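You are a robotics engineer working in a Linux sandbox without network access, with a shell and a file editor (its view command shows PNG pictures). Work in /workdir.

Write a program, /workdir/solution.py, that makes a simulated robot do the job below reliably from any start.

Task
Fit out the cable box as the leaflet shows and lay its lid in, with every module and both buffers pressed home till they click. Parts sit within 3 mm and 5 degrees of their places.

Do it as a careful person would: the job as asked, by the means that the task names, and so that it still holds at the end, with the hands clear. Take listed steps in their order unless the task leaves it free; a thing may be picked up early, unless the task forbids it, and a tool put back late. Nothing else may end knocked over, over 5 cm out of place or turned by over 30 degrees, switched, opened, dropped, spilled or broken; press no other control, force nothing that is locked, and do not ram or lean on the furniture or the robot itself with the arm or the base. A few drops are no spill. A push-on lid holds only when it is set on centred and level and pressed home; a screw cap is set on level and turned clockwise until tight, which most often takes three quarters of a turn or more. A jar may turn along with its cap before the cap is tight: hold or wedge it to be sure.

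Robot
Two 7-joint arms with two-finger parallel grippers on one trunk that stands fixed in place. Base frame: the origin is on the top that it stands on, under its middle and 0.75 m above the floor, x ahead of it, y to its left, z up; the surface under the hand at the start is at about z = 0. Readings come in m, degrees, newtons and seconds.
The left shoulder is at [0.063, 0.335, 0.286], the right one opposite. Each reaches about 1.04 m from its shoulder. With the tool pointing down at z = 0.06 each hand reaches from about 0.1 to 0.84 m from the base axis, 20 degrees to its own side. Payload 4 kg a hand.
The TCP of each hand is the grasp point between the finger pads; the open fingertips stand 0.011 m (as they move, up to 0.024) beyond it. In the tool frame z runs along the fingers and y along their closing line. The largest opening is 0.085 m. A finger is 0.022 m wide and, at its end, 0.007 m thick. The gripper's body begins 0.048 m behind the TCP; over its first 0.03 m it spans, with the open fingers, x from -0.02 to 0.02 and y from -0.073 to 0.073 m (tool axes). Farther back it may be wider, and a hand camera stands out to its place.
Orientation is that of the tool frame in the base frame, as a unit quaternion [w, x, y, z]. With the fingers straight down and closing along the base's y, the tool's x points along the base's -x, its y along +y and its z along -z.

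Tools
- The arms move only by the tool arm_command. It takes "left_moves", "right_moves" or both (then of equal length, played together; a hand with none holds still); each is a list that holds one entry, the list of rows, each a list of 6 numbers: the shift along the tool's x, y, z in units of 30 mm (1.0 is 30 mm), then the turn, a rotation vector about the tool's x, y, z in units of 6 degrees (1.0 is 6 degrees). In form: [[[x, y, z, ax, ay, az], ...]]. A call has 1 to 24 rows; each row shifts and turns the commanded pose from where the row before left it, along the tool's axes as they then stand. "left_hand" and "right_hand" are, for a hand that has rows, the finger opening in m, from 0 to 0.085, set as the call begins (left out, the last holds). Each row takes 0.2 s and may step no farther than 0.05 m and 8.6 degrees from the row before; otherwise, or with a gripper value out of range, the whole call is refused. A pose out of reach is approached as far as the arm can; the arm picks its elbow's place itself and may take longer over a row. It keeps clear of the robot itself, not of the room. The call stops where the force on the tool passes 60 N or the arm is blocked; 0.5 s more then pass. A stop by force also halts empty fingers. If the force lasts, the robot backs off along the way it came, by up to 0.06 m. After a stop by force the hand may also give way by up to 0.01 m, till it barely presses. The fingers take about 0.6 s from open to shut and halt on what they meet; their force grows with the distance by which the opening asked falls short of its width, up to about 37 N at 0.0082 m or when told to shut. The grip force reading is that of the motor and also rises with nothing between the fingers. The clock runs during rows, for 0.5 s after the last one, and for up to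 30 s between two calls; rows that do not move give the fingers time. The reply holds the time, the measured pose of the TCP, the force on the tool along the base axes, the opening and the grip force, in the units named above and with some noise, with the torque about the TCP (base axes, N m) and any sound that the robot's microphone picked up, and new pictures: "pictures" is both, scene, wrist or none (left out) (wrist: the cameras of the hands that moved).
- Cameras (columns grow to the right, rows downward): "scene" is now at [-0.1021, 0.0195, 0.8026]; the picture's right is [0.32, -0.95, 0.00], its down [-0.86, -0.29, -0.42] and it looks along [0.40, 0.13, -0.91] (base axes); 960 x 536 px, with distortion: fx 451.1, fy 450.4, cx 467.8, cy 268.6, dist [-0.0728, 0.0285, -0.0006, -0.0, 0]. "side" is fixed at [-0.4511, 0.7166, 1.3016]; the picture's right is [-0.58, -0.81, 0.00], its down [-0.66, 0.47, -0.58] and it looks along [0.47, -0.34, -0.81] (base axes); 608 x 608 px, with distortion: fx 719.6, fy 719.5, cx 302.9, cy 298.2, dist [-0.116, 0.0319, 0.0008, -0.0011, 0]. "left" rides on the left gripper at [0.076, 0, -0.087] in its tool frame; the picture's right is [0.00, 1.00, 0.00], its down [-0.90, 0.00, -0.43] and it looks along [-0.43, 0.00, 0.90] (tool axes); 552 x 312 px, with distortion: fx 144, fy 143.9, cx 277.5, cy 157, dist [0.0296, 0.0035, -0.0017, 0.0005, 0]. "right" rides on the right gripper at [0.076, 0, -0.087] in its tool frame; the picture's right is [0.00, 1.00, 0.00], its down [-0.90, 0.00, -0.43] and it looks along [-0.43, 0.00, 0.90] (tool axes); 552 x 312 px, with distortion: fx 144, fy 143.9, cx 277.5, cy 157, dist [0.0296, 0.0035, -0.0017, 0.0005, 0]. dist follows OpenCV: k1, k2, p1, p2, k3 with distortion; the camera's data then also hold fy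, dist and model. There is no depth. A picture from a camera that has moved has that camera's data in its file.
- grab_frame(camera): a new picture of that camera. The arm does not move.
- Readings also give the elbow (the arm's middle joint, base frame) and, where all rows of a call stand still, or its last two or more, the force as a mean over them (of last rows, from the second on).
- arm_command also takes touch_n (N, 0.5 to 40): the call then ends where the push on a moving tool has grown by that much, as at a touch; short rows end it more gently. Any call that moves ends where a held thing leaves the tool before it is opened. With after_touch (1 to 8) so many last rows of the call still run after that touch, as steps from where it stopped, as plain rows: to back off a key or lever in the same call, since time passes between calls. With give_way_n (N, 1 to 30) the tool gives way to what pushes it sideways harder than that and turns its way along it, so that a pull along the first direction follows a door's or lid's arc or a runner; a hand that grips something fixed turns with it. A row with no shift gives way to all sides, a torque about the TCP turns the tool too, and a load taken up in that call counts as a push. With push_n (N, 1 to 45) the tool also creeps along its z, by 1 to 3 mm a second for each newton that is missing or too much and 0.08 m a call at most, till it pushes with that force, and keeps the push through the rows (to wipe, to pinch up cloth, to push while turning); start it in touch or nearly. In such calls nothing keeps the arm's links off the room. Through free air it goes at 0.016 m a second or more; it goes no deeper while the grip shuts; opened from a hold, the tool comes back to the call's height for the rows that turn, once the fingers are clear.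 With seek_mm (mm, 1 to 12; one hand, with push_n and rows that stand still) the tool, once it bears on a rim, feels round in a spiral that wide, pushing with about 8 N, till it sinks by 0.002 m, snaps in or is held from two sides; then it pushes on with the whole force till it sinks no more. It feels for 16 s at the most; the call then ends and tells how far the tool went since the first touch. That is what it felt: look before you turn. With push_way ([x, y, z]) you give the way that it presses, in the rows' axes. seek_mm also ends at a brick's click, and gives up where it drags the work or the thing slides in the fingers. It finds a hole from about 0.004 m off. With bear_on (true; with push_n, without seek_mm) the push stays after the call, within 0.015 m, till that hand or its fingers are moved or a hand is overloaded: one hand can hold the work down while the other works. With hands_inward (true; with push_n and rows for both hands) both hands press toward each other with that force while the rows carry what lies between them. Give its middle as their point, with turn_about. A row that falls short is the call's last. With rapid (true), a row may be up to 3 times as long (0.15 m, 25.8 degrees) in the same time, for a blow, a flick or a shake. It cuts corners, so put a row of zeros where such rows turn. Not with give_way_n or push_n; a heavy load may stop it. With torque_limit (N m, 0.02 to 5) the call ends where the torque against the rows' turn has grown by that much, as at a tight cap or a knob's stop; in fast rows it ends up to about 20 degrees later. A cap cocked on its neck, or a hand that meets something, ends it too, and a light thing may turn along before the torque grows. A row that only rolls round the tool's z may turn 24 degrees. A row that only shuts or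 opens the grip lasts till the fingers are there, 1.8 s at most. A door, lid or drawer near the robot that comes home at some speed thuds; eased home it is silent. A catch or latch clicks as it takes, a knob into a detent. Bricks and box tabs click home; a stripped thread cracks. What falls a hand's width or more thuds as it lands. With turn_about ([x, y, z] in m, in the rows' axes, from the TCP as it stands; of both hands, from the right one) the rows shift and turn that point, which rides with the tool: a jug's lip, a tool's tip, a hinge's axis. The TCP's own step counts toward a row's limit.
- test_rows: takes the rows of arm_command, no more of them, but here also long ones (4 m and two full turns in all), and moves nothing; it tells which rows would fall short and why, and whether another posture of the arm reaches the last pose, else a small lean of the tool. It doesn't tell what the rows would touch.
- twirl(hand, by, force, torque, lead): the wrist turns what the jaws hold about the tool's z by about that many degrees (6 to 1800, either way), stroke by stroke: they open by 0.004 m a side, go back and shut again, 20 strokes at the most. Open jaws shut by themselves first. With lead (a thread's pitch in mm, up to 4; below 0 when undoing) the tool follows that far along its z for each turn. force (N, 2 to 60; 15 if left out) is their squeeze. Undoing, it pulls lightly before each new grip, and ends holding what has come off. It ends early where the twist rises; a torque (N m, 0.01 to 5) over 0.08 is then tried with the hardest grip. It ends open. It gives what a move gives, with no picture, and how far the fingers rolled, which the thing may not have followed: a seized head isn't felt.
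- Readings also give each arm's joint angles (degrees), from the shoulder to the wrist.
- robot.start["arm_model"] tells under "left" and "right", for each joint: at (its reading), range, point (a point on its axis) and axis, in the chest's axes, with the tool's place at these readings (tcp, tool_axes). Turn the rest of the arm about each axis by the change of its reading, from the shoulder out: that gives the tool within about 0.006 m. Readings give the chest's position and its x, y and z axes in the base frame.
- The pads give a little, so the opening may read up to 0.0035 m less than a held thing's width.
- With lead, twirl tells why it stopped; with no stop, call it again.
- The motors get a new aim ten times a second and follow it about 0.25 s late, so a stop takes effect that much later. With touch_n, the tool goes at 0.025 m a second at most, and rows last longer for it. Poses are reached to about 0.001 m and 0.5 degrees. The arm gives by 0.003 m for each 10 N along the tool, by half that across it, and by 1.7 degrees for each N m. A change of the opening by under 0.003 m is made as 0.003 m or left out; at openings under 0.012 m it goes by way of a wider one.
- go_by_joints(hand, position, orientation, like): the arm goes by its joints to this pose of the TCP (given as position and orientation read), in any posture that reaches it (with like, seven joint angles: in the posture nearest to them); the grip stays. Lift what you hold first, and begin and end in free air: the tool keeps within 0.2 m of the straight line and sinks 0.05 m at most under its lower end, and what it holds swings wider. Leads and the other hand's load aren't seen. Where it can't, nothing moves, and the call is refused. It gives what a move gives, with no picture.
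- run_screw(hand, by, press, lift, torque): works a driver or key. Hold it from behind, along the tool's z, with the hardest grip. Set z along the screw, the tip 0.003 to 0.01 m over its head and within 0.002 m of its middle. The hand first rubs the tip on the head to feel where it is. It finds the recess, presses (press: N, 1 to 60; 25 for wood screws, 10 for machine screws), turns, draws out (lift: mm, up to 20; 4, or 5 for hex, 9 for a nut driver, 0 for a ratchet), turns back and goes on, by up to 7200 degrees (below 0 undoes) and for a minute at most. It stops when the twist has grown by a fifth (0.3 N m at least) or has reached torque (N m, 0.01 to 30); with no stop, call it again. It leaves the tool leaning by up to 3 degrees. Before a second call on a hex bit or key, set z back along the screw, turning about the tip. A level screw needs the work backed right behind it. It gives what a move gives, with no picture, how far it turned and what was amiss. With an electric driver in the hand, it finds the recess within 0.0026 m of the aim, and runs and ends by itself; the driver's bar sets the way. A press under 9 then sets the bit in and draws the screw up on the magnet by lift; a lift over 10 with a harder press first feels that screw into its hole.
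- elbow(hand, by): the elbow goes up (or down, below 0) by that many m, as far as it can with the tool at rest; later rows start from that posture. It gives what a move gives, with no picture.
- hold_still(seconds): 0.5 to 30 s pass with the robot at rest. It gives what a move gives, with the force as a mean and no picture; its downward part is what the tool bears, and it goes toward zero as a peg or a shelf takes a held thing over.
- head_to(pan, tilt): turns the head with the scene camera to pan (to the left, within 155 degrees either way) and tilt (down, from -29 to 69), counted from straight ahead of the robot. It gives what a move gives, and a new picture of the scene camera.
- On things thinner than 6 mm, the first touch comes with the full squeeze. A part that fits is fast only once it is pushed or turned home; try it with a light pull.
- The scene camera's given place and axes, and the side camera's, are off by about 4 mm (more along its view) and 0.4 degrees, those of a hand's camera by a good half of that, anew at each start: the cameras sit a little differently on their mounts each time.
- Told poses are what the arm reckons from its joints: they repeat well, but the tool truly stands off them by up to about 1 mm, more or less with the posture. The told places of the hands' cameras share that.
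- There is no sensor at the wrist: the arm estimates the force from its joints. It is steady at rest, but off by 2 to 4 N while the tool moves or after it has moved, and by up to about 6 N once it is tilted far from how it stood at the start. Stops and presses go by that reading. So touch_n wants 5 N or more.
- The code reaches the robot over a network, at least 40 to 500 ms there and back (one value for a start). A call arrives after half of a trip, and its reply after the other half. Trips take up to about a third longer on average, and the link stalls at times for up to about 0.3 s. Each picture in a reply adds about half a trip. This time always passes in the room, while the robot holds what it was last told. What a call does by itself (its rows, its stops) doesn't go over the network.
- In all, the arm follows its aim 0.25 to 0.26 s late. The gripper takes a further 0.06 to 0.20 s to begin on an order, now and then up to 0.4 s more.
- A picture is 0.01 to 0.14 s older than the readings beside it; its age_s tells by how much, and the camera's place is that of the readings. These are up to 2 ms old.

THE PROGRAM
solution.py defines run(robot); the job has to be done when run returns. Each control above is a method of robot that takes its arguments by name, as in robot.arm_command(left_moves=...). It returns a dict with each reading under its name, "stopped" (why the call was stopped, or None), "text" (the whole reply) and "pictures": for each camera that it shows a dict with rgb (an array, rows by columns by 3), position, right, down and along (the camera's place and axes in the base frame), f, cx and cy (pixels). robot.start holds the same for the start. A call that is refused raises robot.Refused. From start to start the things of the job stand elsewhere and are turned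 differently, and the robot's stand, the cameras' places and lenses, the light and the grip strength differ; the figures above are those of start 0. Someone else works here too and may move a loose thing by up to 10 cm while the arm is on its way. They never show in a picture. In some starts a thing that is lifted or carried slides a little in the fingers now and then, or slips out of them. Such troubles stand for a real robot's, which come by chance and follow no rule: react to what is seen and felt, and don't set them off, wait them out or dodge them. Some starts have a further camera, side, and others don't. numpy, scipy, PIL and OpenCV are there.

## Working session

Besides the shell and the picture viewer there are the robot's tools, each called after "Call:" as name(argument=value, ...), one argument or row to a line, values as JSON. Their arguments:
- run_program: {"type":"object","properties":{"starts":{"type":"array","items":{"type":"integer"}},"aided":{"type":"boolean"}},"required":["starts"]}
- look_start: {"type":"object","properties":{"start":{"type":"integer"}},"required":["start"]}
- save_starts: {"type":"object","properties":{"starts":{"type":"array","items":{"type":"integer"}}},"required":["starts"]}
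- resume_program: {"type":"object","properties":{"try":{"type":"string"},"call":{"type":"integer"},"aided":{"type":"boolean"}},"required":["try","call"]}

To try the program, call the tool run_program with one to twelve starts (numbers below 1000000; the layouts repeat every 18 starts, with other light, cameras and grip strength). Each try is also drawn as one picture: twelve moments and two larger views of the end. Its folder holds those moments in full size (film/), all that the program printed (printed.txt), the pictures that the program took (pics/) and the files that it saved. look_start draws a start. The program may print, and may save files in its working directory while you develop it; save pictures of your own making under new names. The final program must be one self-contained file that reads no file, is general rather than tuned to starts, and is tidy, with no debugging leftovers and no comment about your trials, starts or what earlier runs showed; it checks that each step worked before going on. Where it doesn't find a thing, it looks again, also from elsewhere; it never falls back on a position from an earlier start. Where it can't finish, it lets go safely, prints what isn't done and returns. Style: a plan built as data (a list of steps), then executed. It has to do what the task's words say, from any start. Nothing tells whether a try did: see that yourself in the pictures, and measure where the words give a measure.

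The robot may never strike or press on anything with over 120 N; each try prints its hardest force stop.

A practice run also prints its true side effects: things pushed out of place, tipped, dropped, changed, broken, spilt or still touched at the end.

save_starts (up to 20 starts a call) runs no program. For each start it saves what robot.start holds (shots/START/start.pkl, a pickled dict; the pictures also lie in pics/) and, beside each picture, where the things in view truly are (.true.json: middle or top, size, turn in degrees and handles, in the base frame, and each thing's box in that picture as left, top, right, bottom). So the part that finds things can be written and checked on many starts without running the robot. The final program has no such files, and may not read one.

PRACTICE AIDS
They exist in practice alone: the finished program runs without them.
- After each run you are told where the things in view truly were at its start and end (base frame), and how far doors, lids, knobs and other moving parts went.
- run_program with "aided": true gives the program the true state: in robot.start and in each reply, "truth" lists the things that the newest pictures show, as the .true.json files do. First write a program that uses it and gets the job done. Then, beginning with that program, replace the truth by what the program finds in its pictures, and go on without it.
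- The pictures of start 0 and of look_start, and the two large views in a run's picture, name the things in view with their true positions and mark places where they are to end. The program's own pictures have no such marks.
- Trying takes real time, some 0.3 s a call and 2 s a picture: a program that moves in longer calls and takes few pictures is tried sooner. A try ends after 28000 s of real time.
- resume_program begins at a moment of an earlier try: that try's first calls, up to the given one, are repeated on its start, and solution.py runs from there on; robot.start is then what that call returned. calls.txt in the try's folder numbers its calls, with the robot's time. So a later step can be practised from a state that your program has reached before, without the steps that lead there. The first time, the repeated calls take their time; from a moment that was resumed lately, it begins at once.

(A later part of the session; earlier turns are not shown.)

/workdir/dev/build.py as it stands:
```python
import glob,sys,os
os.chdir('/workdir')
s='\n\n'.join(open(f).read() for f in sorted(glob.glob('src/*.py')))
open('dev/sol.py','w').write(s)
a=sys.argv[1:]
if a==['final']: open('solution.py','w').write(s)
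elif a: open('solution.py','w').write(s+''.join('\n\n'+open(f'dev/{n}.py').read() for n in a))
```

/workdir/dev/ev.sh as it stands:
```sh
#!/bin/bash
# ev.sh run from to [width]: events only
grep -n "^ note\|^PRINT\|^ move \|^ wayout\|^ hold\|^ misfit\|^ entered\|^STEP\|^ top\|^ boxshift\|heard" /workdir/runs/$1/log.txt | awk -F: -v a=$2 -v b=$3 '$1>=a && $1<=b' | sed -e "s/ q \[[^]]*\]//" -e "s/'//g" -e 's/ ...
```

```bash
cd /workdir && cat src/64_scout.py src/75_work.py src/80_plan.py
```

```text
# ---------------------------------------------------------------- keeping track of things

SURE, LIKELY = 0.46, 0.38
BORNE_OUT = 0.4


class Scout:
    """Finds the things and keeps their places up to date."""

    def __init__(self, body):
        self.body, self.bench, self.views = body, body.bench, []

    def take_stock(self):
        """Survey the table and find all but the buffers, which show well only once its height has been felt."""
        body, bench = self.body, self.bench
        self.find_table()
        self.views = body.overview()
        self.views += survey(body, self.views)
        for thing in bench.things:
            if thing.kind is BOX:
                guesses = Evidence(body, self.views, thing).large(BOX, play((10, 10, 10), (0, 0, 10)))
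                self.assume_box(max(guesses, key=self.assume_box))
            elif thing.kind is not BUFFER:
                self.find(thing, self.views)
            if not thing.kind.small:
                self.calibrate(3 * MM)

    def complete_stock(self, height):
        """Note the table's height, and search the survey for whatever is still missing."""
        self.bench.level(height)
        self.calibrate()
        for thing in self.bench.things:
            if not thing.found:
                self.find(thing, self.views)

    def find_table(self):
        """Find the leaflet, which tells where the wall and the table's edges are, and park the arms."""
        body, bench = self.body, self.bench
        views = body.views(body.reading)
        bench.leaflet = find_leaflet(views)
        for arm, angle in itertools.product(body.arms, (90, -90, -90, 90)):
            if bench.leaflet is None:
                arm.glide(arm.tool @ turn(z=angle))
                views.append(arm.look())
                bench.leaflet = find_leaflet(views)
        if bench.leaflet is None:
            raise Trouble("the leaflet is not to be seen")
        for arm in sorted(body.arms, key=lambda arm: abs(arm.tool[1, 3])):
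            arm.park()

    def assume_box(self, guess):
        """Fit the cameras afresh to the box in a pose, and give how well they then bear that pose out."""
        self.bench.mounts.clear()
        self.note(self.bench.the(BOX), guess)
        return self.align(3 * MM)

    def align(self, lift):
        """Fit the cameras' mounts and all things together, and give how well the views bear them out."""
        bench, things = self.bench, self.bench.known()
        guesses = [Guess(thing.shape, thing.place, LEVEL, self.body.blinds([thing])) for thing in things]
        for view in self.views:
            if view.camera not in HANDS:
                bench.mounts[view.camera] = bench.mounts[view.camera] @ aimed(view, guesses)
        for thing, guess in zip(things, adjust(guesses, self.views, WIDE, bench.mounts, lift)):
            thing.place = guess.place
        return np.mean([guess.support for guess in guesses])

    def calibrate(self, lift=0.0):
        """Bring the cameras, the things and the leaflet into line; with lift also the table's height."""
        bench = self.bench
        self.align(lift)
        bench.height = bench.the(BOX).place[2, 3]
        board = raised(bench.leaflet, bench.height - bench.leaflet[2, 3]) @ LEAFLET_BOARD
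        sheet = fit(LEAFLET_SHEET, board, self.views, LEVEL, bench.solids(), (8, 8) + WIDE)
        if sheet.support > BORNE_OUT:
            bench.leaflet = sheet.place @ inverse(LEAFLET_BOARD)

    def find(self, thing, views, last=None):
        """Search views for a thing on the table, or on whatever is under its last place. Tells whether it is found."""
        bench, kind = self.bench, thing.kind
        evidence, guesses = Evidence(self.body, views, thing), []
        if not kind.small:
            guesses.append(evidence.large(kind, LEVEL, thing.place[2, 3] - bench.height if thing.fitted else 0.0)[0])
            if self.note(thing, guesses[0], guesses[0].support > (0.35 if last is None else 0.7)):
                return True
        former = [] if last is None else [carry(last, kind.shape.middle)]
        for spot in [*evidence.spots(kind)[:24], *former] if kind.small else ():
            guesses += evidence.resting(kind, spot)
            if kind is not BUFFER and guesses and guesses[-1].score > SURE + 0.04:
                return self.note(thing, guesses[-1])
        if last is not None and not thing.fitted:
            guesses += evidence.fallen(kind, last)
        guesses.sort(key=lambda guess: -guess.score)
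        return any(self.examine(thing, rough.place, SURE) for rough in guesses[:4])

    def locate(self, thing, doubted=False):
        """Look closely at a thing. Where it is not, search for it, nearby at first and then all over the table.
        If its place on the table is doubted, search all over at once."""
        body, bench, last = self.body, self.bench, thing.place
        doubted = doubted and not bench.aloft(thing.shape, last)
        if thing.found and not doubted and self.examine(thing, last, LIKELY):
            return
        below = np.append(thing.middle[:2], bench.height + 0.05)
        for around in (None if doubted else below, None, None):
            bench.lose(thing)
            views = close_views(body, below, 0.06, body.blinds(), 3) + survey(body, around=around) + body.overview()
            self.watch_box(views)
            if self.find(thing, views, last) and self.examine(thing, thing.place, LIKELY):
                return
        raise Trouble(f"the {thing.kind.name} is not to be found")

    def check_round(self, thing):
        """Find afresh the loose things next to a thing, since they may have been moved."""
        bench = self.bench
        for other in bench.known([thing, *bench.company(bench.host)]):
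            if other.shape.solids.moved(other.place).gaps(thing.middle) < 50 * MM:
                self.locate(other)

    def examine(self, thing, place, enough):
        """Look closely at a place where a thing may be. Tells whether it is there or just beside."""
        bench, kind, shape, middle = self.bench, thing.kind, thing.shape, carry(place, thing.shape.middle)
        views = close_views(self.body, middle, shape.radius, self.body.blinds(bench.company(thing)))
        aloft = bench.aloft(shape, place) and not thing.fitted
        if aloft:
            self.watch_box(views)
        evidence = Evidence(self.body, views, thing)
        if not evidence.views:
            return False
        guesses = [evidence.hunt(kind, [place] * 24, freedom, evidence.views, 3 * MM)
                   for freedom in ((LEVEL, FREE) if aloft else (LEVEL,))]
        if aloft and (guesses[0].score < LIKELY or not thing.found):
            guesses += evidence.tumbled(kind, place, 6 * MM, evidence.views, 5)
        elif not aloft and kind.small and (guesses[0].score < SURE + 0.1 or kind is BUFFER):
            guesses += evidence.resting(kind, middle)
            if kind is not BUFFER and best(guesses).score < SURE + 0.04:
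                guesses.append(evidence.hunt(kind, [best(guesses).place] * 24, FREE, evidence.views, 3 * MM))
        guess = max(guesses, key=lambda guess: guess.score - 0.05 * (guess.play is FREE))
        if kind.twin is not None:
            guess.place = max(guess.place, guess.place @ kind.twin, key=lambda place: evidence.marked(kind, place))
        hidden = 0.015 * (len(bench.company(thing)) - 1) * (kind is BOX)
        there = self.note(thing, by_handle(guess, views), guess.score + hidden > enough)
        if there and aloft and not kind.small:
            self.refit(bench.host, views)
        return there

    def watch_box(self, views):
        """Make sure by these views that the box has not moved, unless the loose frame or lid may be hiding it."""
        bench, held = self.bench, [arm.held for arm in self.body.arms]
        covers = [thing for thing in (bench.the(FRAME), bench.the(LID)) if not thing.fitted and thing not in held]
        bare = all(thing.found and not bench.aloft(thing.shape, thing.place) for thing in covers)
        if bare and bench.host.found and not self.refit(bench.host, views):
            bench.lose(bench.host)
            raise Trouble("the box is not where it was")

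    def refit(self, thing, views):
        """Note a level thing's place as these views show it. Gives False where they show that it is not there.
        For a small part that has not been moved they count only as much as the views before them."""
        evidence = Evidence(self.body, views, thing)
        if evidence.faint(thing.kind, thing.place):
            views = evidence.nearest(thing.middle, 2)
            if not views:
                return True
            guess = evidence.hunt(BUFFER, [thing.place] * 24, LEVEL, views, 1.5 * MM)
        else:
            guess = max((fit(thing.shape, thing.place, views, freedom, self.body.blinds([thing]), reaches)
                         for freedom, reaches in ((STEADY, FINE), (LEVEL, WIDE))),
                        key=lambda guess: guess.support + 0.03 * (guess.play is STEADY))
            if guess.shown < 15:
                return True
        if thing.kind.small and apart(guess.place, thing.place) < 4.5 * MM:
            guess.place = partway(thing.place, guess.place, 0.5)
        return self.note(thing, by_handle(guess, views), guess.score > LIKELY or guess.support > BORNE_OUT)

    def study_hold(self, arm, views, swivel):
        """Note how the held thing sits in the fingers, which may have let it slide down and swivel by so much.
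        The frame may also droop from the rail by which it is held."""
        kind, shape, blinds = arm.held.kind, arm.held.shape, self.body.blinds(self.bench.company(arm.held))
        hold, lean = inverse(arm.grasp.tool), 0.15 if kind.small else 2
        gripped = play((2 if kind is LID else 0.3, 0.7, 0.2), (lean, lean, 0.5), arm.tool)
        sliding = play((0.2, 0.2, 4), (0, 0, 0)) + play((0, 0, 0), (lean, lean + swivel, 0.5), arm.tool)
        guess = fit(shape, arm.tool @ hold, views, gripped, blinds, WIDE[3:])
        for droop in np.arange(0, 33, 2) * np.sign(carry(hold, shape.middle)[1]):
            seeds = [raised(arm.tool @ turn(x=droop, y=angle) @ hold, -drop * MM)
                     for drop in ((1, 5) if droop else (3, 6, 9, 12)) for angle in {-swivel, 0, swivel}]
            slid = max((fit(shape, seed, views, sliding, blinds, WIDE[3:]) for seed in seeds),
                       key=lambda guess: guess.support)
            guess = slid if slid.support > guess.support + 0.08 else guess
            if kind is not FRAME or guess.support > 0.66:
                break
        if self.note(arm.held, by_handle(guess, views), guess.support > 0.3):
            arm.hold = inverse(arm.tool) @ guess.place

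    def note(self, thing, guess, good=True):
        if good:
            self.bench.move(thing, guess.place)
        return good
# ---------------------------------------------------------------- handling the parts

ATTEMPTS = 24


@dataclass(eq=False)
class Step:
    """Fit a part to its seat in the box. It meets the box `entry` over the seat and has found its opening once it is
    below `catch`. Where there is a flat `ledge` so far behind the opening, the part's height is first felt on it.
    A part that is to lie `flush` is afterwards felt against the frame."""
    words: str
    kind: Kind
    seat: np.ndarray
    entry: float
    catch: float
    clicks: bool = False
    ledge: float = 0.0
    flush: bool = False


class Fitter:
    """Carries out steps, and checks each before it goes on."""

    def __init__(self, body):
        self.body, self.bench, self.scout = body, body.bench, Scout(body)
        self.box, self.approved, self.nudging = self.bench.the(BOX), pose(), False

    def prepare(self):
        self.scout.take_stock()
        self.scout.complete_stock(self.table_height())

    def table_height(self):
        """Feel the table's height at a free spot."""
        for spot in free_spots(self.body, Thing(BUFFER))[:5]:
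            with suppress(Trouble), self.fingertips_over(Thing(BUFFER, pose(spot))) as arm:
                return self.feel_table(arm)
        raise Trouble("the table's height could not be felt")

    def seat(self, step):
        return self.box.place @ step.seat

    def make_room(self, steps):
        """Shift the open box a little if the hands cannot get at all these steps' seats where it stands."""
        origin = self.box.place
        if self.bench.host is not self.box or apart(origin, self.approved) < 2.5 * MM:
            return
        for _ in range(3):
            take, place = box_shift(self.body, steps, origin)
            if take:
                with trying("shift the box"):
                    self.drag_box(take, place)
                self.scout.locate(self.box)
            if not take or apart(self.box.place, place) < 3 * MM:
                break
        self.approved = self.box.place

    def drag_box(self, way, place):
        with self.coming_by(way) as arm:
            self.grip(arm, way, self.box)
            try:
                arm.glide(raised(arm.tool, 3 * MM))
                for _ in range(2):
                    goal = way.poses(place)[-1]
                    arm.glide(raised(goal, arm.tool[2, 3] - goal[2, 3]), 3 * MM, touch_n=40)
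                arm.glide(raised(arm.tool, -3 * MM))
            finally:
                arm.release(way.opening)
                self.bench.move(self.box, pose((*self.box.place[:2, 3], place[2, 3]), place[:3, :3]))

    def regroup(self):
        """After trouble, find the box again if it is lost and lay down what a hand still holds. A light grasp gives
        no sure sign of a loss, so a part that is then missing is taken to have dropped where the trouble began."""
        if not self.box.found:
            self.scout.locate(self.bench.host)
        for arm in self.body.arms:
            if part := arm.held:
                last = part.place
                self.let_go(arm)
                if arm.grasp.light and not self.scout.examine(part, part.place, LIKELY):
                    part.place, part.found = last, False

    def carry_out(self, step):
        """Look at the part and do what it needs next, till it has clicked or, if it has no catch, till sight and touch
        show it in its seat. A black part hardly shows in the dark box, so there it is followed by touch alone."""
        part = self.bench.loose(step.kind, self.seat(step))
        clicks, presses, felt, seated, progress = self.body.clicks, 0, np.inf, False, -1
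        black = step.kind.colour == "black"
        for attempt in range(ATTEMPTS):
            with trying(step.words):
                self.regroup()
                if not (black and -3 * MM < felt < step.catch):
                    self.scout.locate(part, doubted=(attempt - progress) % 4 == 0)
                aside, high, askew = misfit(part, self.seat(step))
                down = not step.clicks and felt < (1.1 if step.flush else 2.3) * MM and presses >= (step.flush or black)
< truncated lines 291-314 >
...rn felt

    def press_top(self, thing, place, hard=False):
        """Press on a thing's top. Gives how much higher that is than with the thing in a place."""
        with self.fingertips_over(thing, hard) as arm:
            if arm.feel(raised(arm.tool, -25 * MM)):
                if hard:
                    arm.bear_down()
                arm.press(GENTLE)
            return hand_solids(arm.opening).bottoms(arm.tool) - carry(place, thing.shape.corners)[:, 2].max()

    def bring(self, part, step):
        """Take a part to its seat or, where no one grasp leads there, to a stopover on the table. Nudge it first
        where there is no grasp, or where the best one keeps failing; for a part that lies on something, once is enough.
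        Gives how high over its seat it was felt to stop."""
        seat = self.seat(step)
        take, give, place = next_move(self.body, part, seat, step.entry)
        patience = 0 if self.bench.aloft(part.shape, part.place) else 2
        balky = take and part.kind.small and take.arm.misgivings(take.stroke[-1]) > patience
        self.nudging = not take or (balky and not self.nudging)
        if self.nudging:
            self.nudge(part)
            return np.inf
        with self.coming_by(take) as arm:
            self.grip(arm, take, part)
            self.lift(arm, take)
        if part.kind is FRAME:
            give = self.allow_for_droop(arm, give, place, step.entry * (place is seat))
        if place is seat:
            return self.insert(give, step)
        self.lay_down(give, place)
        return np.inf

    def nudge(self, part):
        """Shove or drag a part with the fingertips out of a corner where no hand can take it."""
        way, place = way_out(self.body, part)
        dragging = hand_solids(0).bottoms(way.stroke[-1]) > part.middle[2]
        with self.coming_by(way) as arm:
            if arm.feel(way.stroke[2], 5 * MM) or arm.feel(raised(way.stroke[-1], -15 * MM * dragging)) != dragging:
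                raise Trouble(f"the fingers did not come down by the {part.kind.name} as they should")
            if dragging:
                arm.glide(raised(arm.tool, -1.2 * MM))
            stretch = (place - part.place)[:3, 3]
            arm.glide(pose(stretch + unit(stretch) * 8 * MM) @ arm.tool, 2.2 * MM, touch_n=GENTLE)
            arm.feel(raised(arm.tool, 5 * MM) if dragging else raised(way.stroke[-1], 2 * MM), 5 * MM)
            part.place = place

    @contextmanager
    def coming_by(self, way):
        """Bring the arm to an approach's hover, and draw it back from wherever the work has ended."""
        arm = way.arm
        try:
            if not arm.held:
                arm.ready_fingers(way.opening)
            arm.travel(way.posture)
            if not arm.reaches(way.stroke[2::2]):
                arm.failures += [way.stroke[-1]] * 3
                raise Trouble(f"the {arm.name} arm would fall short")
            try:
                yield arm
            finally:
                hover, _, mouth, _, _ = way.stroke
                if arm.tool[2, 3] < mouth[2, 3]:
                    arm.glide(raised(arm.tool, mouth[2, 3] - arm.tool[2, 3]), 6 * MM)
                arm.glide(hover)
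        except Trouble:
            arm.failures.append(way.stroke[-1])
            raise

    @contextmanager
    def fingertips_over(self, part, hard=False):
        """Bring the fingertips over a part. A hard press wants the elbow near, and is made in a new way each time."""
        def cost(way):
            elbow = way.arm.chain.forward(way.posture[None])[1][0, 3]
            lever = np.linalg.norm((elbow - part.middle)[:2])
            return way.cost + 0.3 * way.arm.parked + hard * 15 * max(lever - ELBOW_LEVER, 0)

        ways = approaches(self.body.arms, part, part.place, part.shape.presses, laden=False).values()
        if not ways:
            raise Trouble(f"no hand can press on the {part.kind.name}")
        way = min(ways, key=cost)
        way.arm.failures += [way.stroke[-1] @ turn(z=flip) for flip in (0, 180) if hard]
        with self.coming_by(way) as arm:
            arm.feel(way.stroke[-1], 5 * MM)
            yield arm

    def feel_table(self, arm):
        """Lower the fingertips onto the table and give its height."""
        hand = hand_solids(arm.opening)
        met = arm.feel(raised(arm.tool, self.bench.height - 12 * MM - hand.bottoms(arm.tool)))
        height = hand.bottoms(arm.tool)
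        if not met or height > self.bench.height + 10 * MM:
            raise Trouble("the fingers did not come down on the table")
        return height

    def grip(self, arm, way, part):
        """From the hover, look at the part once more, come down round it and close the fingers."""
        name, grasp = part.kind.name, way.grasp
        if not self.scout.refit(part, [arm.look()]):
            raise Trouble(f"the {name} is not where it was")
        hover, mouth, tool = way.poses(part.place)
        arm.glide(hover)
        blocked, tips = arm.feel(mouth, 5 * MM), hand_solids(grasp.width).bottoms(tool)
        if not blocked and tips < self.bench.height + 2.5 * MM:
            rise = self.feel_table(arm) - self.bench.height
            tool = raised(tool, rise)
            blocked = abs(rise) > 3 * MM or (not grasp.light and arm.glide(tool))
        elif not blocked:
            blocked = arm.feel(tool, 3 * MM)
            if grasp.light and not blocked:
                arm.feel(raised(tool, min(part.middle[2] - 6 * MM - tips, 0)))
        if blocked:
            raise Trouble(f"the fingers met something on their way round the {name}")
        arm.spread(grasp.width - grasp.squeeze)
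        if abs(arm.opening - grasp.width) > min(4.5 * MM, grasp.squeeze / 2):
            arm.spread(way.opening)
            raise Trouble(f"the fingers did not close on the {name} as they should")
        arm.grasp = replace(grasp, tool=grasp.tool @ pose(within(tool, arm.tool[:3, 3]) * (1, 0, 1)))
        arm.held, arm.hold = part, inverse(arm.grasp.tool)

    def lift(self, arm, way):
        """Lift a small part clear, unless it drags something heavy along."""
        start, part = arm.tool, arm.held
        hover, mouth, _ = way.poses(part.place)
        goals = (mouth, partway(mouth, hover, 0.2)) if part.kind.small else ()
        if any(arm.glide(goal, 5 * MM, touch_n=GENTLE) for goal in goals):
            arm.feel(start, 5 * MM)
            arm.release(way.opening)
            raise Trouble(f"the {part.kind.name} is caught on something")

    def allow_for_droop(self, arm, way, place, entry):
        """Look at the lifted frame. If it droops, raise it clear and give an approach in which the hand leans to
        keep it level."""
        self.scout.study_hold(arm, [arm.look()], 0)
        grasp = replace(arm.grasp, tool=inverse(arm.hold))
        if np.linalg.norm(twist(arm.grasp.tool, grasp.tool)) < 6:
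            return way
        arm.glide(raised(arm.tool, max(self.bench.height + 30 * MM - arm.load().bottoms(arm.tool), 0)))
        return approaches([arm], arm.held, place, [grasp], entry).get((arm, grasp), way)

    def lay_down(self, way, place):
        """Set the held part on the table; a grommet without pressing, since it would bend."""
        with self.coming_by(way) as arm:
            mouth, tool = way.poses(place)[1], place @ way.like @ inverse(arm.hold)
            if arm.feel(mouth, 5 * MM) and arm.tool[2, 3] > mouth[2, 3] + 20 * MM:
                raise Trouble(f"something is in the way of the {arm.held.kind.name}")
            arm.feel(raised(tool, 0.3 * MM if arm.held.kind is GROMMET else -6 * MM))
            self.bench.move(arm.held, raised(place, self.bench.height - arm.held.shape.solids.bottoms(place)))
            arm.release(way.opening)

    def ease_down(self, way, place):
        """Lower the frame, which may hang from its rail, along an arc; if it comes to stand, tip it over flat."""
        with self.coming_by(way) as arm:
            for stop in way.stroke[1:]:
                if arm.feel(stop, 4 * MM):
                    break
            self.bench.move(arm.held, place)
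            arm.release(way.opening)
            arm.glide(raised(way.stroke[-1], arm.tool[2, 3] - way.stroke[-1, 2, 3]), 4 * MM, touch_n=GENTLE)

    def insert(self, way, step):
        """Put the held part into its seat. Later tries allow for its having swivelled or slid unseen along the pads."""
        with self.coming_by(way) as arm:
            if not any(self.enter(arm, way, step, *slip) for slip in ((0, 0), (5, 0), (2, 6 * MM), (2, -6 * MM))):
                raise Trouble(f"the {step.kind.name} does not go in")
            part = arm.held
            arm.release(way.opening)
        _, felt, _ = misfit(part, self.seat(step))
        if part.kind.small:
            self.scout.refit(self.bench.host, [arm.look()])
        part.place = self.seat(step)
        return felt

    def enter(self, arm, way, step, swivel, slide):
        """Line the held part up over its seat by sight and let it down by feel. Tells whether it went in."""
        def goal(over, behind=0.0):
            return allowance @ self.seat(step) @ shift(0, behind, over) @ way.like @ inverse(arm.hold)

        def height():
            return arm.tool[2, 3] - goal(0)[2, 3]

        allowance = pose(np.cross(arm.tool[:3, 1], (0, 0, slide if arm.tool[2, 0] > 0 else -slide)))
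        for _ in range(2):
            views = [arm.look()] + ([] if step.kind.small else self.body.overview())
            self.scout.study_hold(arm, views, swivel)
            self.scout.watch_box(views)
            arm.feel(goal(step.entry + MOUTH), 5 * MM)
        if step.ledge:
            arm.feel(goal(step.entry + MOUTH, step.ledge), 3 * MM)
            if arm.feel(goal(0, step.ledge)):
                arm.hold = inverse(arm.tool) @ raised(arm.held.place, step.entry - height())
            arm.glide(raised(arm.tool, 3 * MM))
            arm.feel(goal(step.entry + 3 * MM), 3 * MM)
        arm.feel(goal(step.entry + 2 * MM))
        clicks = self.body.clicks
        for leeway in (0, 2.5 * MM, 2.5 * MM):
            if leeway:
                arm.seek()
            arm.feel(raised(arm.tool, -height() - 6 * MM))
            if step.clicks and height() < min(step.catch + leeway, step.entry - MM):
                self.press_home(arm, clicks)
            if self.body.clicks > clicks or height() < (0.7 if leeway or step.clicks else 0.4) * step.catch:
                return True
        arm.glide(goal(step.entry + 2 * MOUTH))
        return False

    def press_home(self, arm, clicks):
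        """Press harder and harder till more than so many clicks have been heard."""
        for force in FIRM:
            arm.press(force)
            if self.body.clicks > clicks:
                break

    def let_go(self, arm):
        """Lay down at a free spot what a hand holds, a grommet rather on edge than flat."""
        part = arm.held
        hanging = part.kind is FRAME and arm.grasp.askew
        if hanging:
            arm.feel(raised(arm.tool, max(self.bench.height + 0.23 - arm.tool[2, 3], 0)), 5 * MM)
        for spot, anyhow in itertools.product(free_spots(self.body, part, haste=arm.grasp.askew), (False, True)):
            ways = [(arching(way, place) if hanging else way, place)
                    for place in stopovers(self.body, part, spot, anyhow)
                    for way in approaches([arm], part, place, [arm.grasp]).values()]
            if any(np.isfinite(way.cost) for way, _ in ways):
                put_down = self.ease_down if hanging else self.lay_down
                return put_down(*min(ways, key=lambda entry: entry[0].cost + 3 * abs(entry[1][2, 0])))
        raise Trouble(f"there is no place to lay the {part.kind.name} down")

    def withdraw(self):
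        """Lay down what is still held, if need be on whatever is under it, and take the hands clear."""
        for arm in sorted(self.body.arms, key=lambda arm: not arm.held):
            with suppress(Trouble):
                if arm.held:
                    self.let_go(arm)
            with suppress(Trouble):
                if arm.held and arm.feel(raised(arm.tool, self.bench.height - arm.tool[2, 3]), 5 * MM):
                    arm.release(arm.opening + 8 * MM)
                    arm.glide(raised(arm.tool, LEAD))
                if not arm.held and self.bench.leaflet is not None:
                    arm.park()


@contextmanager
def trying(words):
    try:
        yield
    except Trouble as trouble:
        print(f"While trying to {words}: {trouble}.")


def misfit(part, seat):
    """How far a part's middle lies beside and over its place in a seat, and by how much the part is turned."""
    x, y, z = within(seat, part.middle) - part.shape.middle
    turns = min((twist(seat @ like, part.place) for like in part.shape.likes), key=np.linalg.norm)
    return np.hypot(x, y), z, np.linalg.norm(turns[:2] if part.kind is BUFFER else turns)
# ---------------------------------------------------------------- the plan, as the leaflet has it

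THINGS = (BOX, FRAME, LID, SWITCH, CHARGER, HOLDER, SOCKET, SOCKET, GROMMET, GROMMET, DATA, BUFFER, BUFFER)

MODULE_FIT = dict(entry=16 * MM, catch=13 * MM, clicks=True)
GROMMET_FIT = dict(entry=30 * MM, catch=9 * MM)
FRAME_FIT = dict(entry=15 * MM, catch=6 * MM)
BUFFER_FIT = dict(entry=5.7 * MM, catch=3.5 * MM, clicks=True, ledge=5.5 * MM)
LID_FIT = dict(entry=4 * MM, catch=3.2 * MM, flush=True)

PLAN = [
    Step("click the switch into bay 1", SWITCH, shift(-0.110, 0.012, 0.008), **MODULE_FIT),
    Step("click a socket into bay 2", SOCKET, shift(-0.055, 0.012, 0.008), **MODULE_FIT),
    Step("click a socket into bay 3", SOCKET, shift(0.0, 0.012, 0.008), **MODULE_FIT),
    Step("click the charger into bay 4", CHARGER, shift(0.055, 0.012, 0.008), **MODULE_FIT),
    Step("click the data module into bay 5", DATA, shift(0.110, 0.012, 0.008), **MODULE_FIT),
    Step("slide a grommet into the left notch", GROMMET, shift(-0.1585, 0.0, 0.028), **GROMMET_FIT),
    Step("slide a grommet into the right notch", GROMMET, shift(0.1585, 0.0, 0.028), **GROMMET_FIT),
    Step("set the frame on the box", FRAME, shift(0.0, 0.0, 0.043), **FRAME_FIT),
    Step("click a buffer into the left hole", BUFFER, shift(-0.130, -0.035, 0.043), **BUFFER_FIT),
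    Step("click a buffer into the right hole", BUFFER, shift(0.130, -0.035, 0.043), **BUFFER_FIT),
    Step("lay the lid into the frame", LID, shift(0.0, 0.010, 0.061), **LID_FIT),
]


def run(robot):
    fitter = Fitter(Body(robot, Bench(THINGS)))
    steps = list(PLAN)
    try:
        fitter.prepare()
        while steps:
            fitter.make_room(steps)
            fitter.carry_out(steps[0])
            print(f"Done: {steps.pop(0).words}.")
    except Exception as reason:  # Whatever has gone wrong, the hands are still to let go safely.
        print(f"Stopped: {reason}.")
        for step in steps:
            print(f"Not done: {step.words}.")
    fitter.withdraw()
```

```bash
cd /workdir && dev/ev.sh 055_start158 1 1200 120 | head -120
```

```text
8: note grommet (222.4 397.4 -1.2 -263.0 0.0) sup 0.67 n140 score 0.54 ok
9: move grommet left SEAT take 3.7 (220.9 410.1 26.5 -83.0 45.0) op47 give 3.0 (452.5 -110.2 31.6 2.5 20.0) op47 3.1s
15: note grommet (223.0 397.0 -1.2 -263.0 0.0) sup 0.85 n33 ok
31:PRINT ARRANGED
32:STEP slide a grommet into the left notch call 322
39: note box (177.4 136.2 -1.2 83.4 0.0) sup 0.94 n30 ok
40: note grommet (434.2 -110.4 7.0 2.5 86.7) sup 0.85 n100 score 0.73 ok
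41: move grommet left via (282.4 -17.5 4.6 45.0 90.0) take 2.5 (447.6 -109.4 35.6 -267.4 3.4) op39 give 1.9 (293.0 -6.9 
47: note grommet (434.4 -110.2 7.0 2.5 86.7) sup 0.80 n34 ok
57:PRINT  the fingers did not close on the grommet as they should.
65: note box (176.7 136.1 -1.2 84.1 0.0) sup 0.91 n116 ok
66: note grommet (435.7 -110.9 7.0 3.2 86.7) sup 0.83 n102 score 0.70 ok
73: note lid (414.5 -94.7 -1.2 -87.0 0.0) sup 0.66 n312 score 0.52 ok
74: move grommet right via (314.5 129.7 4.6 0.0 90.0) take 2.5 (449.0 -109.7 35.6 -86.8 3.4) op39 give 1.9 (329.5 129.7 
83: note grommet (435.7 -111.1 7.0 3.2 86.7) sup 0.92 n34 ok
93:PRINT  the fingers did not close on the grommet as they should.
100: note box (176.8 134.4 -1.2 84.3 0.0) sup 0.96 n79 ok
101: note grommet (437.2 -110.1 7.0 3.3 86.7) sup 0.85 n106 score 0.70 ok
102: move grommet right via (344.5 129.7 17.7 -90.0 90.0) take 3.3 (451.6 -122.9 32.1 -266.7 29.4) op39 give 4.1 (329.5 
108: note grommet (437.4 -109.9 7.0 3.2 86.7) sup 0.86 n30 ok
135: note grommet (344.4 128.5 17.7 -95.5 90.0) sup 0.79 n132 score 0.59 ok
136: move grommet right SEAT take 1.7 (310.5 131.8 29.8 -185.5 45.0) op32 give 1.5 (173.1 -24.5 60.9 -185.7 45.0) op24 0
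143: note grommet (344.3 128.6 17.7 -95.6 90.0) sup 0.92 n29 ok
155: note grommet (203.3 -27.0 104.7 -95.9 0.3) sup 0.75 n45 ok
156: hold [ 0.  -0.1  0. ] [-0. -0.  0.]
157: note box (177.6 134.7 -1.2 84.1 0.0) sup 0.78 n294 ok
161: note grommet (161.3 -22.9 63.1 -95.8 0.3) sup 0.67 n45 ok
162: hold [-0.  -0.1  0. ] [-0.  0.  0.]
163: note box (177.7 134.9 -1.2 84.1 0.0) sup 0.79 n285 ok
168: entered True [-0.2 -1.   0.8]
172: misfit grommet aside 1.0 high 0.8 askew 0.3
175: note box (178.4 135.0 -1.2 84.0 0.0) sup 0.79 n308 ok
176: misfit grommet aside 0.0 high 0.0 askew 0.0
186: top grommet -0.3
187: misfit grommet aside 0.0 high 0.0 askew 0.0
188:PRINT Done: slide a grommet into the left notch.
196: note grommet (285.1 418.2 -1.2 -208.5 0.0) sup 0.90 n103 score 0.70 ok
197: move grommet right via (321.4 231.4 -1.2 -225.0 0.0) take 0.3 (283.0 414.3 37.4 -118.5 15.0) op32 give 0.3 (318.3 2
203: note grommet (285.2 418.3 -1.2 -208.5 0.0) sup 0.92 n26 ok
224: note grommet (320.5 232.1 -1.2 -224.6 0.0) sup 0.84 n104 score 0.67 ok
225: move grommet left SEAT take 3.5 (329.6 223.2 26.5 -224.6 45.0) op47 give 3.0 (453.2 -112.7 31.6 3.0 20.0) op47 2.2s
235: note grommet (319.8 232.8 -1.2 -224.7 0.0) sup 0.90 n53 ok
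250:PRINT ARRANGED
251:STEP slide a grommet into the right notch call 479
258: note box (174.1 137.1 -1.2 83.8 0.0) sup 0.93 n30 ok
259: note grommet (437.5 -112.7 0.8 2.7 74.0) sup 0.76 n122 score 0.66 ok
260: move grommet NONE 0.3s
261: wayout (437.5 -112.7 0.8 2.7 74.0) (353.0 -143.5 0.8 2.7 74.0) 4.0s
280: note grommet (350.9 -144.7 0.8 -0.6 74.0) sup 0.64 n101 score 0.58 ok
287: note lid (426.3 -89.4 -1.2 -88.7 0.0) sup 0.10 n291 score 0.10 REJECTED
316: note lid (333.9 -118.9 -1.2 84.6 0.0) sup 0.74 n946 score 0.56 ok
323: note lid (333.1 -119.5 -1.2 84.5 0.0) sup 0.78 n432 score 0.60 ok
324: move grommet NONE 0.3s
325: wayout (350.9 -144.7 0.8 -0.6 74.0) (395.9 -144.7 0.8 -0.6 74.0) 2.3s
347: note grommet (392.6 -147.0 8.2 2.5 89.4) sup 0.77 n129 score 0.63 ok
354: note lid (328.2 -121.7 -1.2 88.4 0.0) sup 0.14 n370 score 0.14 REJECTED
383: note lid (375.5 -123.5 -1.2 -269.8 0.0) sup 0.65 n996 score 0.53 REJECTED
390: note lid (375.2 -122.9 -0.8 -269.7 0.6) sup 0.76 n505 score 0.57 ok
397: note lid (375.3 -123.3 -0.8 -269.7 0.6) sup 0.77 n508 score 0.58 ok
398: move grommet left via (264.9 4.7 4.6 45.0 90.0) take 2.5 (407.4 -146.5 36.2 -267.5 0.6) op39 give 2.0 (275.5 15.3 3
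407: note grommet (393.0 -147.0 8.2 3.1 89.4) sup 0.79 n34 ok
417:PRINT  the fingers did not close on the grommet as they should.
425: note box (174.9 136.8 -1.2 84.8 0.0) sup 0.76 n39 ok
426: note grommet (392.3 -147.3 7.1 3.6 88.2) sup 0.89 n137 score 0.75 ok
433: note lid (376.0 -125.5 -0.8 -269.7 0.6) sup 0.68 n323 score 0.55 ok
434: move grommet NONE 0.3s
435: wayout (392.3 -147.3 7.1 3.6 88.2) (412.3 -147.3 7.1 3.6 88.2) 0.6s
456: note grommet (415.4 -148.6 7.1 6.5 88.2) sup 0.91 n114 score 0.71 ok
463: note lid (382.2 -126.2 -0.8 -266.3 0.6) sup 0.08 n414 score 0.07 REJECTED
492: note lid (397.9 -126.4 -1.2 -265.8 0.0) sup 0.69 n1071 score 0.54 REJECTED
499: note lid (397.4 -126.0 -0.8 -265.9 0.7) sup 0.72 n527 score 0.59 ok
506: note lid (397.0 -126.0 -0.8 -265.8 0.7) sup 0.65 n468 score 0.53 ok
507: move grommet left via (418.2 107.3 4.6 45.0 90.0) take 2.8 (429.6 -148.0 35.5 -263.5 2.6) op39 give 1.9 (428.8 117.
513: note grommet (415.3 -148.5 7.1 6.5 88.2) sup 0.75 n34 ok
520:PRINT  the fingers met something on their way round the grommet.
528: note grommet (415.1 -148.5 7.1 6.5 88.2) sup 0.84 n149 score 0.71 ok
535: note lid (397.6 -128.8 -0.8 -265.9 0.7) sup 0.72 n321 score 0.58 ok
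536: move grommet NONE 0.3s
537: wayout (415.1 -148.5 7.1 6.5 88.2) (395.4 -151.9 7.1 6.5 88.2) 0.6s
558: note grommet (391.9 -152.3 7.1 2.7 88.2) sup 0.83 n92 score 0.64 ok
565: note lid (387.6 -133.4 -0.9 -265.0 0.7) sup 0.26 n420 score 0.19 REJECTED
594: note lid (375.9 -128.9 -1.2 -89.8 0.0) sup 0.72 n1198 score 0.58 ok
601: note lid (375.8 -128.5 -1.2 -89.9 0.0) sup 0.66 n383 score 0.53 ok
602: move grommet right via (318.9 119.1 4.6 45.0 90.0) take 3.6 (406.3 -152.3 25.6 -177.3 2.6) op47 give 2.3 (329.5 129
612: note grommet (391.6 -152.1 7.1 2.6 88.2) sup 0.86 n42 ok
621:PRINT  the grommet has shifted in the fingers.
636: note grommet (477.6 -191.7 4.6 0.3 90.0) sup 0.83 n87 score 0.66 ok
643: note grommet (477.5 -191.4 4.6 0.1 90.0) sup 0.90 n116 score 0.73 ok
644: move grommet right via (439.4 107.3 17.7 -135.0 90.0) take 2.1 (492.5 -203.6 25.7 -269.9 30.0) op39 give 3.7 (413.8
650: note grommet (477.7 -191.4 4.6 0.1 90.0) sup 0.89 n30 ok
659:PRINT  the grommet has shifted in the fingers.
679: note grommet (560.0 -259.6 -1.2 -87.9 0.0) sup 0.11 n95 score 0.05 REJECTED
709: note box (178.0 134.9 -1.2 84.0 0.0) sup 0.90 n684 ok
710: note grommet (472.9 -201.1 4.6 -6.9 90.0) sup 0.94 n128 score 0.75 ok
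717: note grommet (472.6 -201.5 4.6 -7.0 90.0) sup 0.84 n95 score 0.73 ok
718: move grommet left via (443.8 117.9 17.7 -90.0 90.0) take 2.1 (488.9 -191.3 25.7 -97.0 30.0) op39 give 3.5 (428.8 13
724: note grommet (472.6 -201.9 4.6 -7.0 90.0) sup 0.85 n30 ok
752: note grommet (441.8 117.1 17.7 -87.5 90.0) sup 0.65 n145 score 0.54 ok
753: move grommet right SEAT take 1.4 (407.7 115.6 29.8 2.5 45.0) op32 give 1.8 (206.5 291.3 60.9 -6.0 45.0) op24 0.6s
762: note grommet (441.9 116.5 17.7 -87.7 90.0) sup 0.91 n54 ok
775: note grommet (194.6 293.0 119.6 -96.0 0.1) sup 0.80 n14 ok
776: hold [-2.7 -0.   2.8] [-0. -0. -0.]
777: note box (178.4 134.5 -1.2 84.1 0.0) sup 0.66 n143 ok
781: note grommet (194.4 291.6 64.3 -96.0 0.1) sup 0.73 n14 ok
782: hold [-1.7 -0.   1.7] [-0.  0.  0.]
783: note box (178.5 134.6 -1.2 84.2 0.0) sup 0.81 n181 ok
788: entered True [-0.1  0.3 -1.6]
792: misfit grommet aside 0.3 high -1.6 askew 0.4
795: note box (178.5 134.4 -1.2 84.1 0.0) sup 0.72 n140 ok
796: misfit grommet aside 0.0 high 0.0 askew 0.0
806: top grommet -0.3
807: misfit grommet aside 0.0 high 0.0 askew 0.0
808:PRINT Done: slide a grommet into the right notch.
```

```bash
cd /workdir && rm -rf dev/src055 && cp -r src dev/src055 && python dev/build.py harness && awk 'length>120' src/*.py | head; wc -l solution.py; grep -c "ARRANGED" solution.py; df -h /workdir | tail -1; du -sh runs
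```

```text
2631 solution.py
0
/dev/vda        252G   19G   64G  23% /
16G	runs
```

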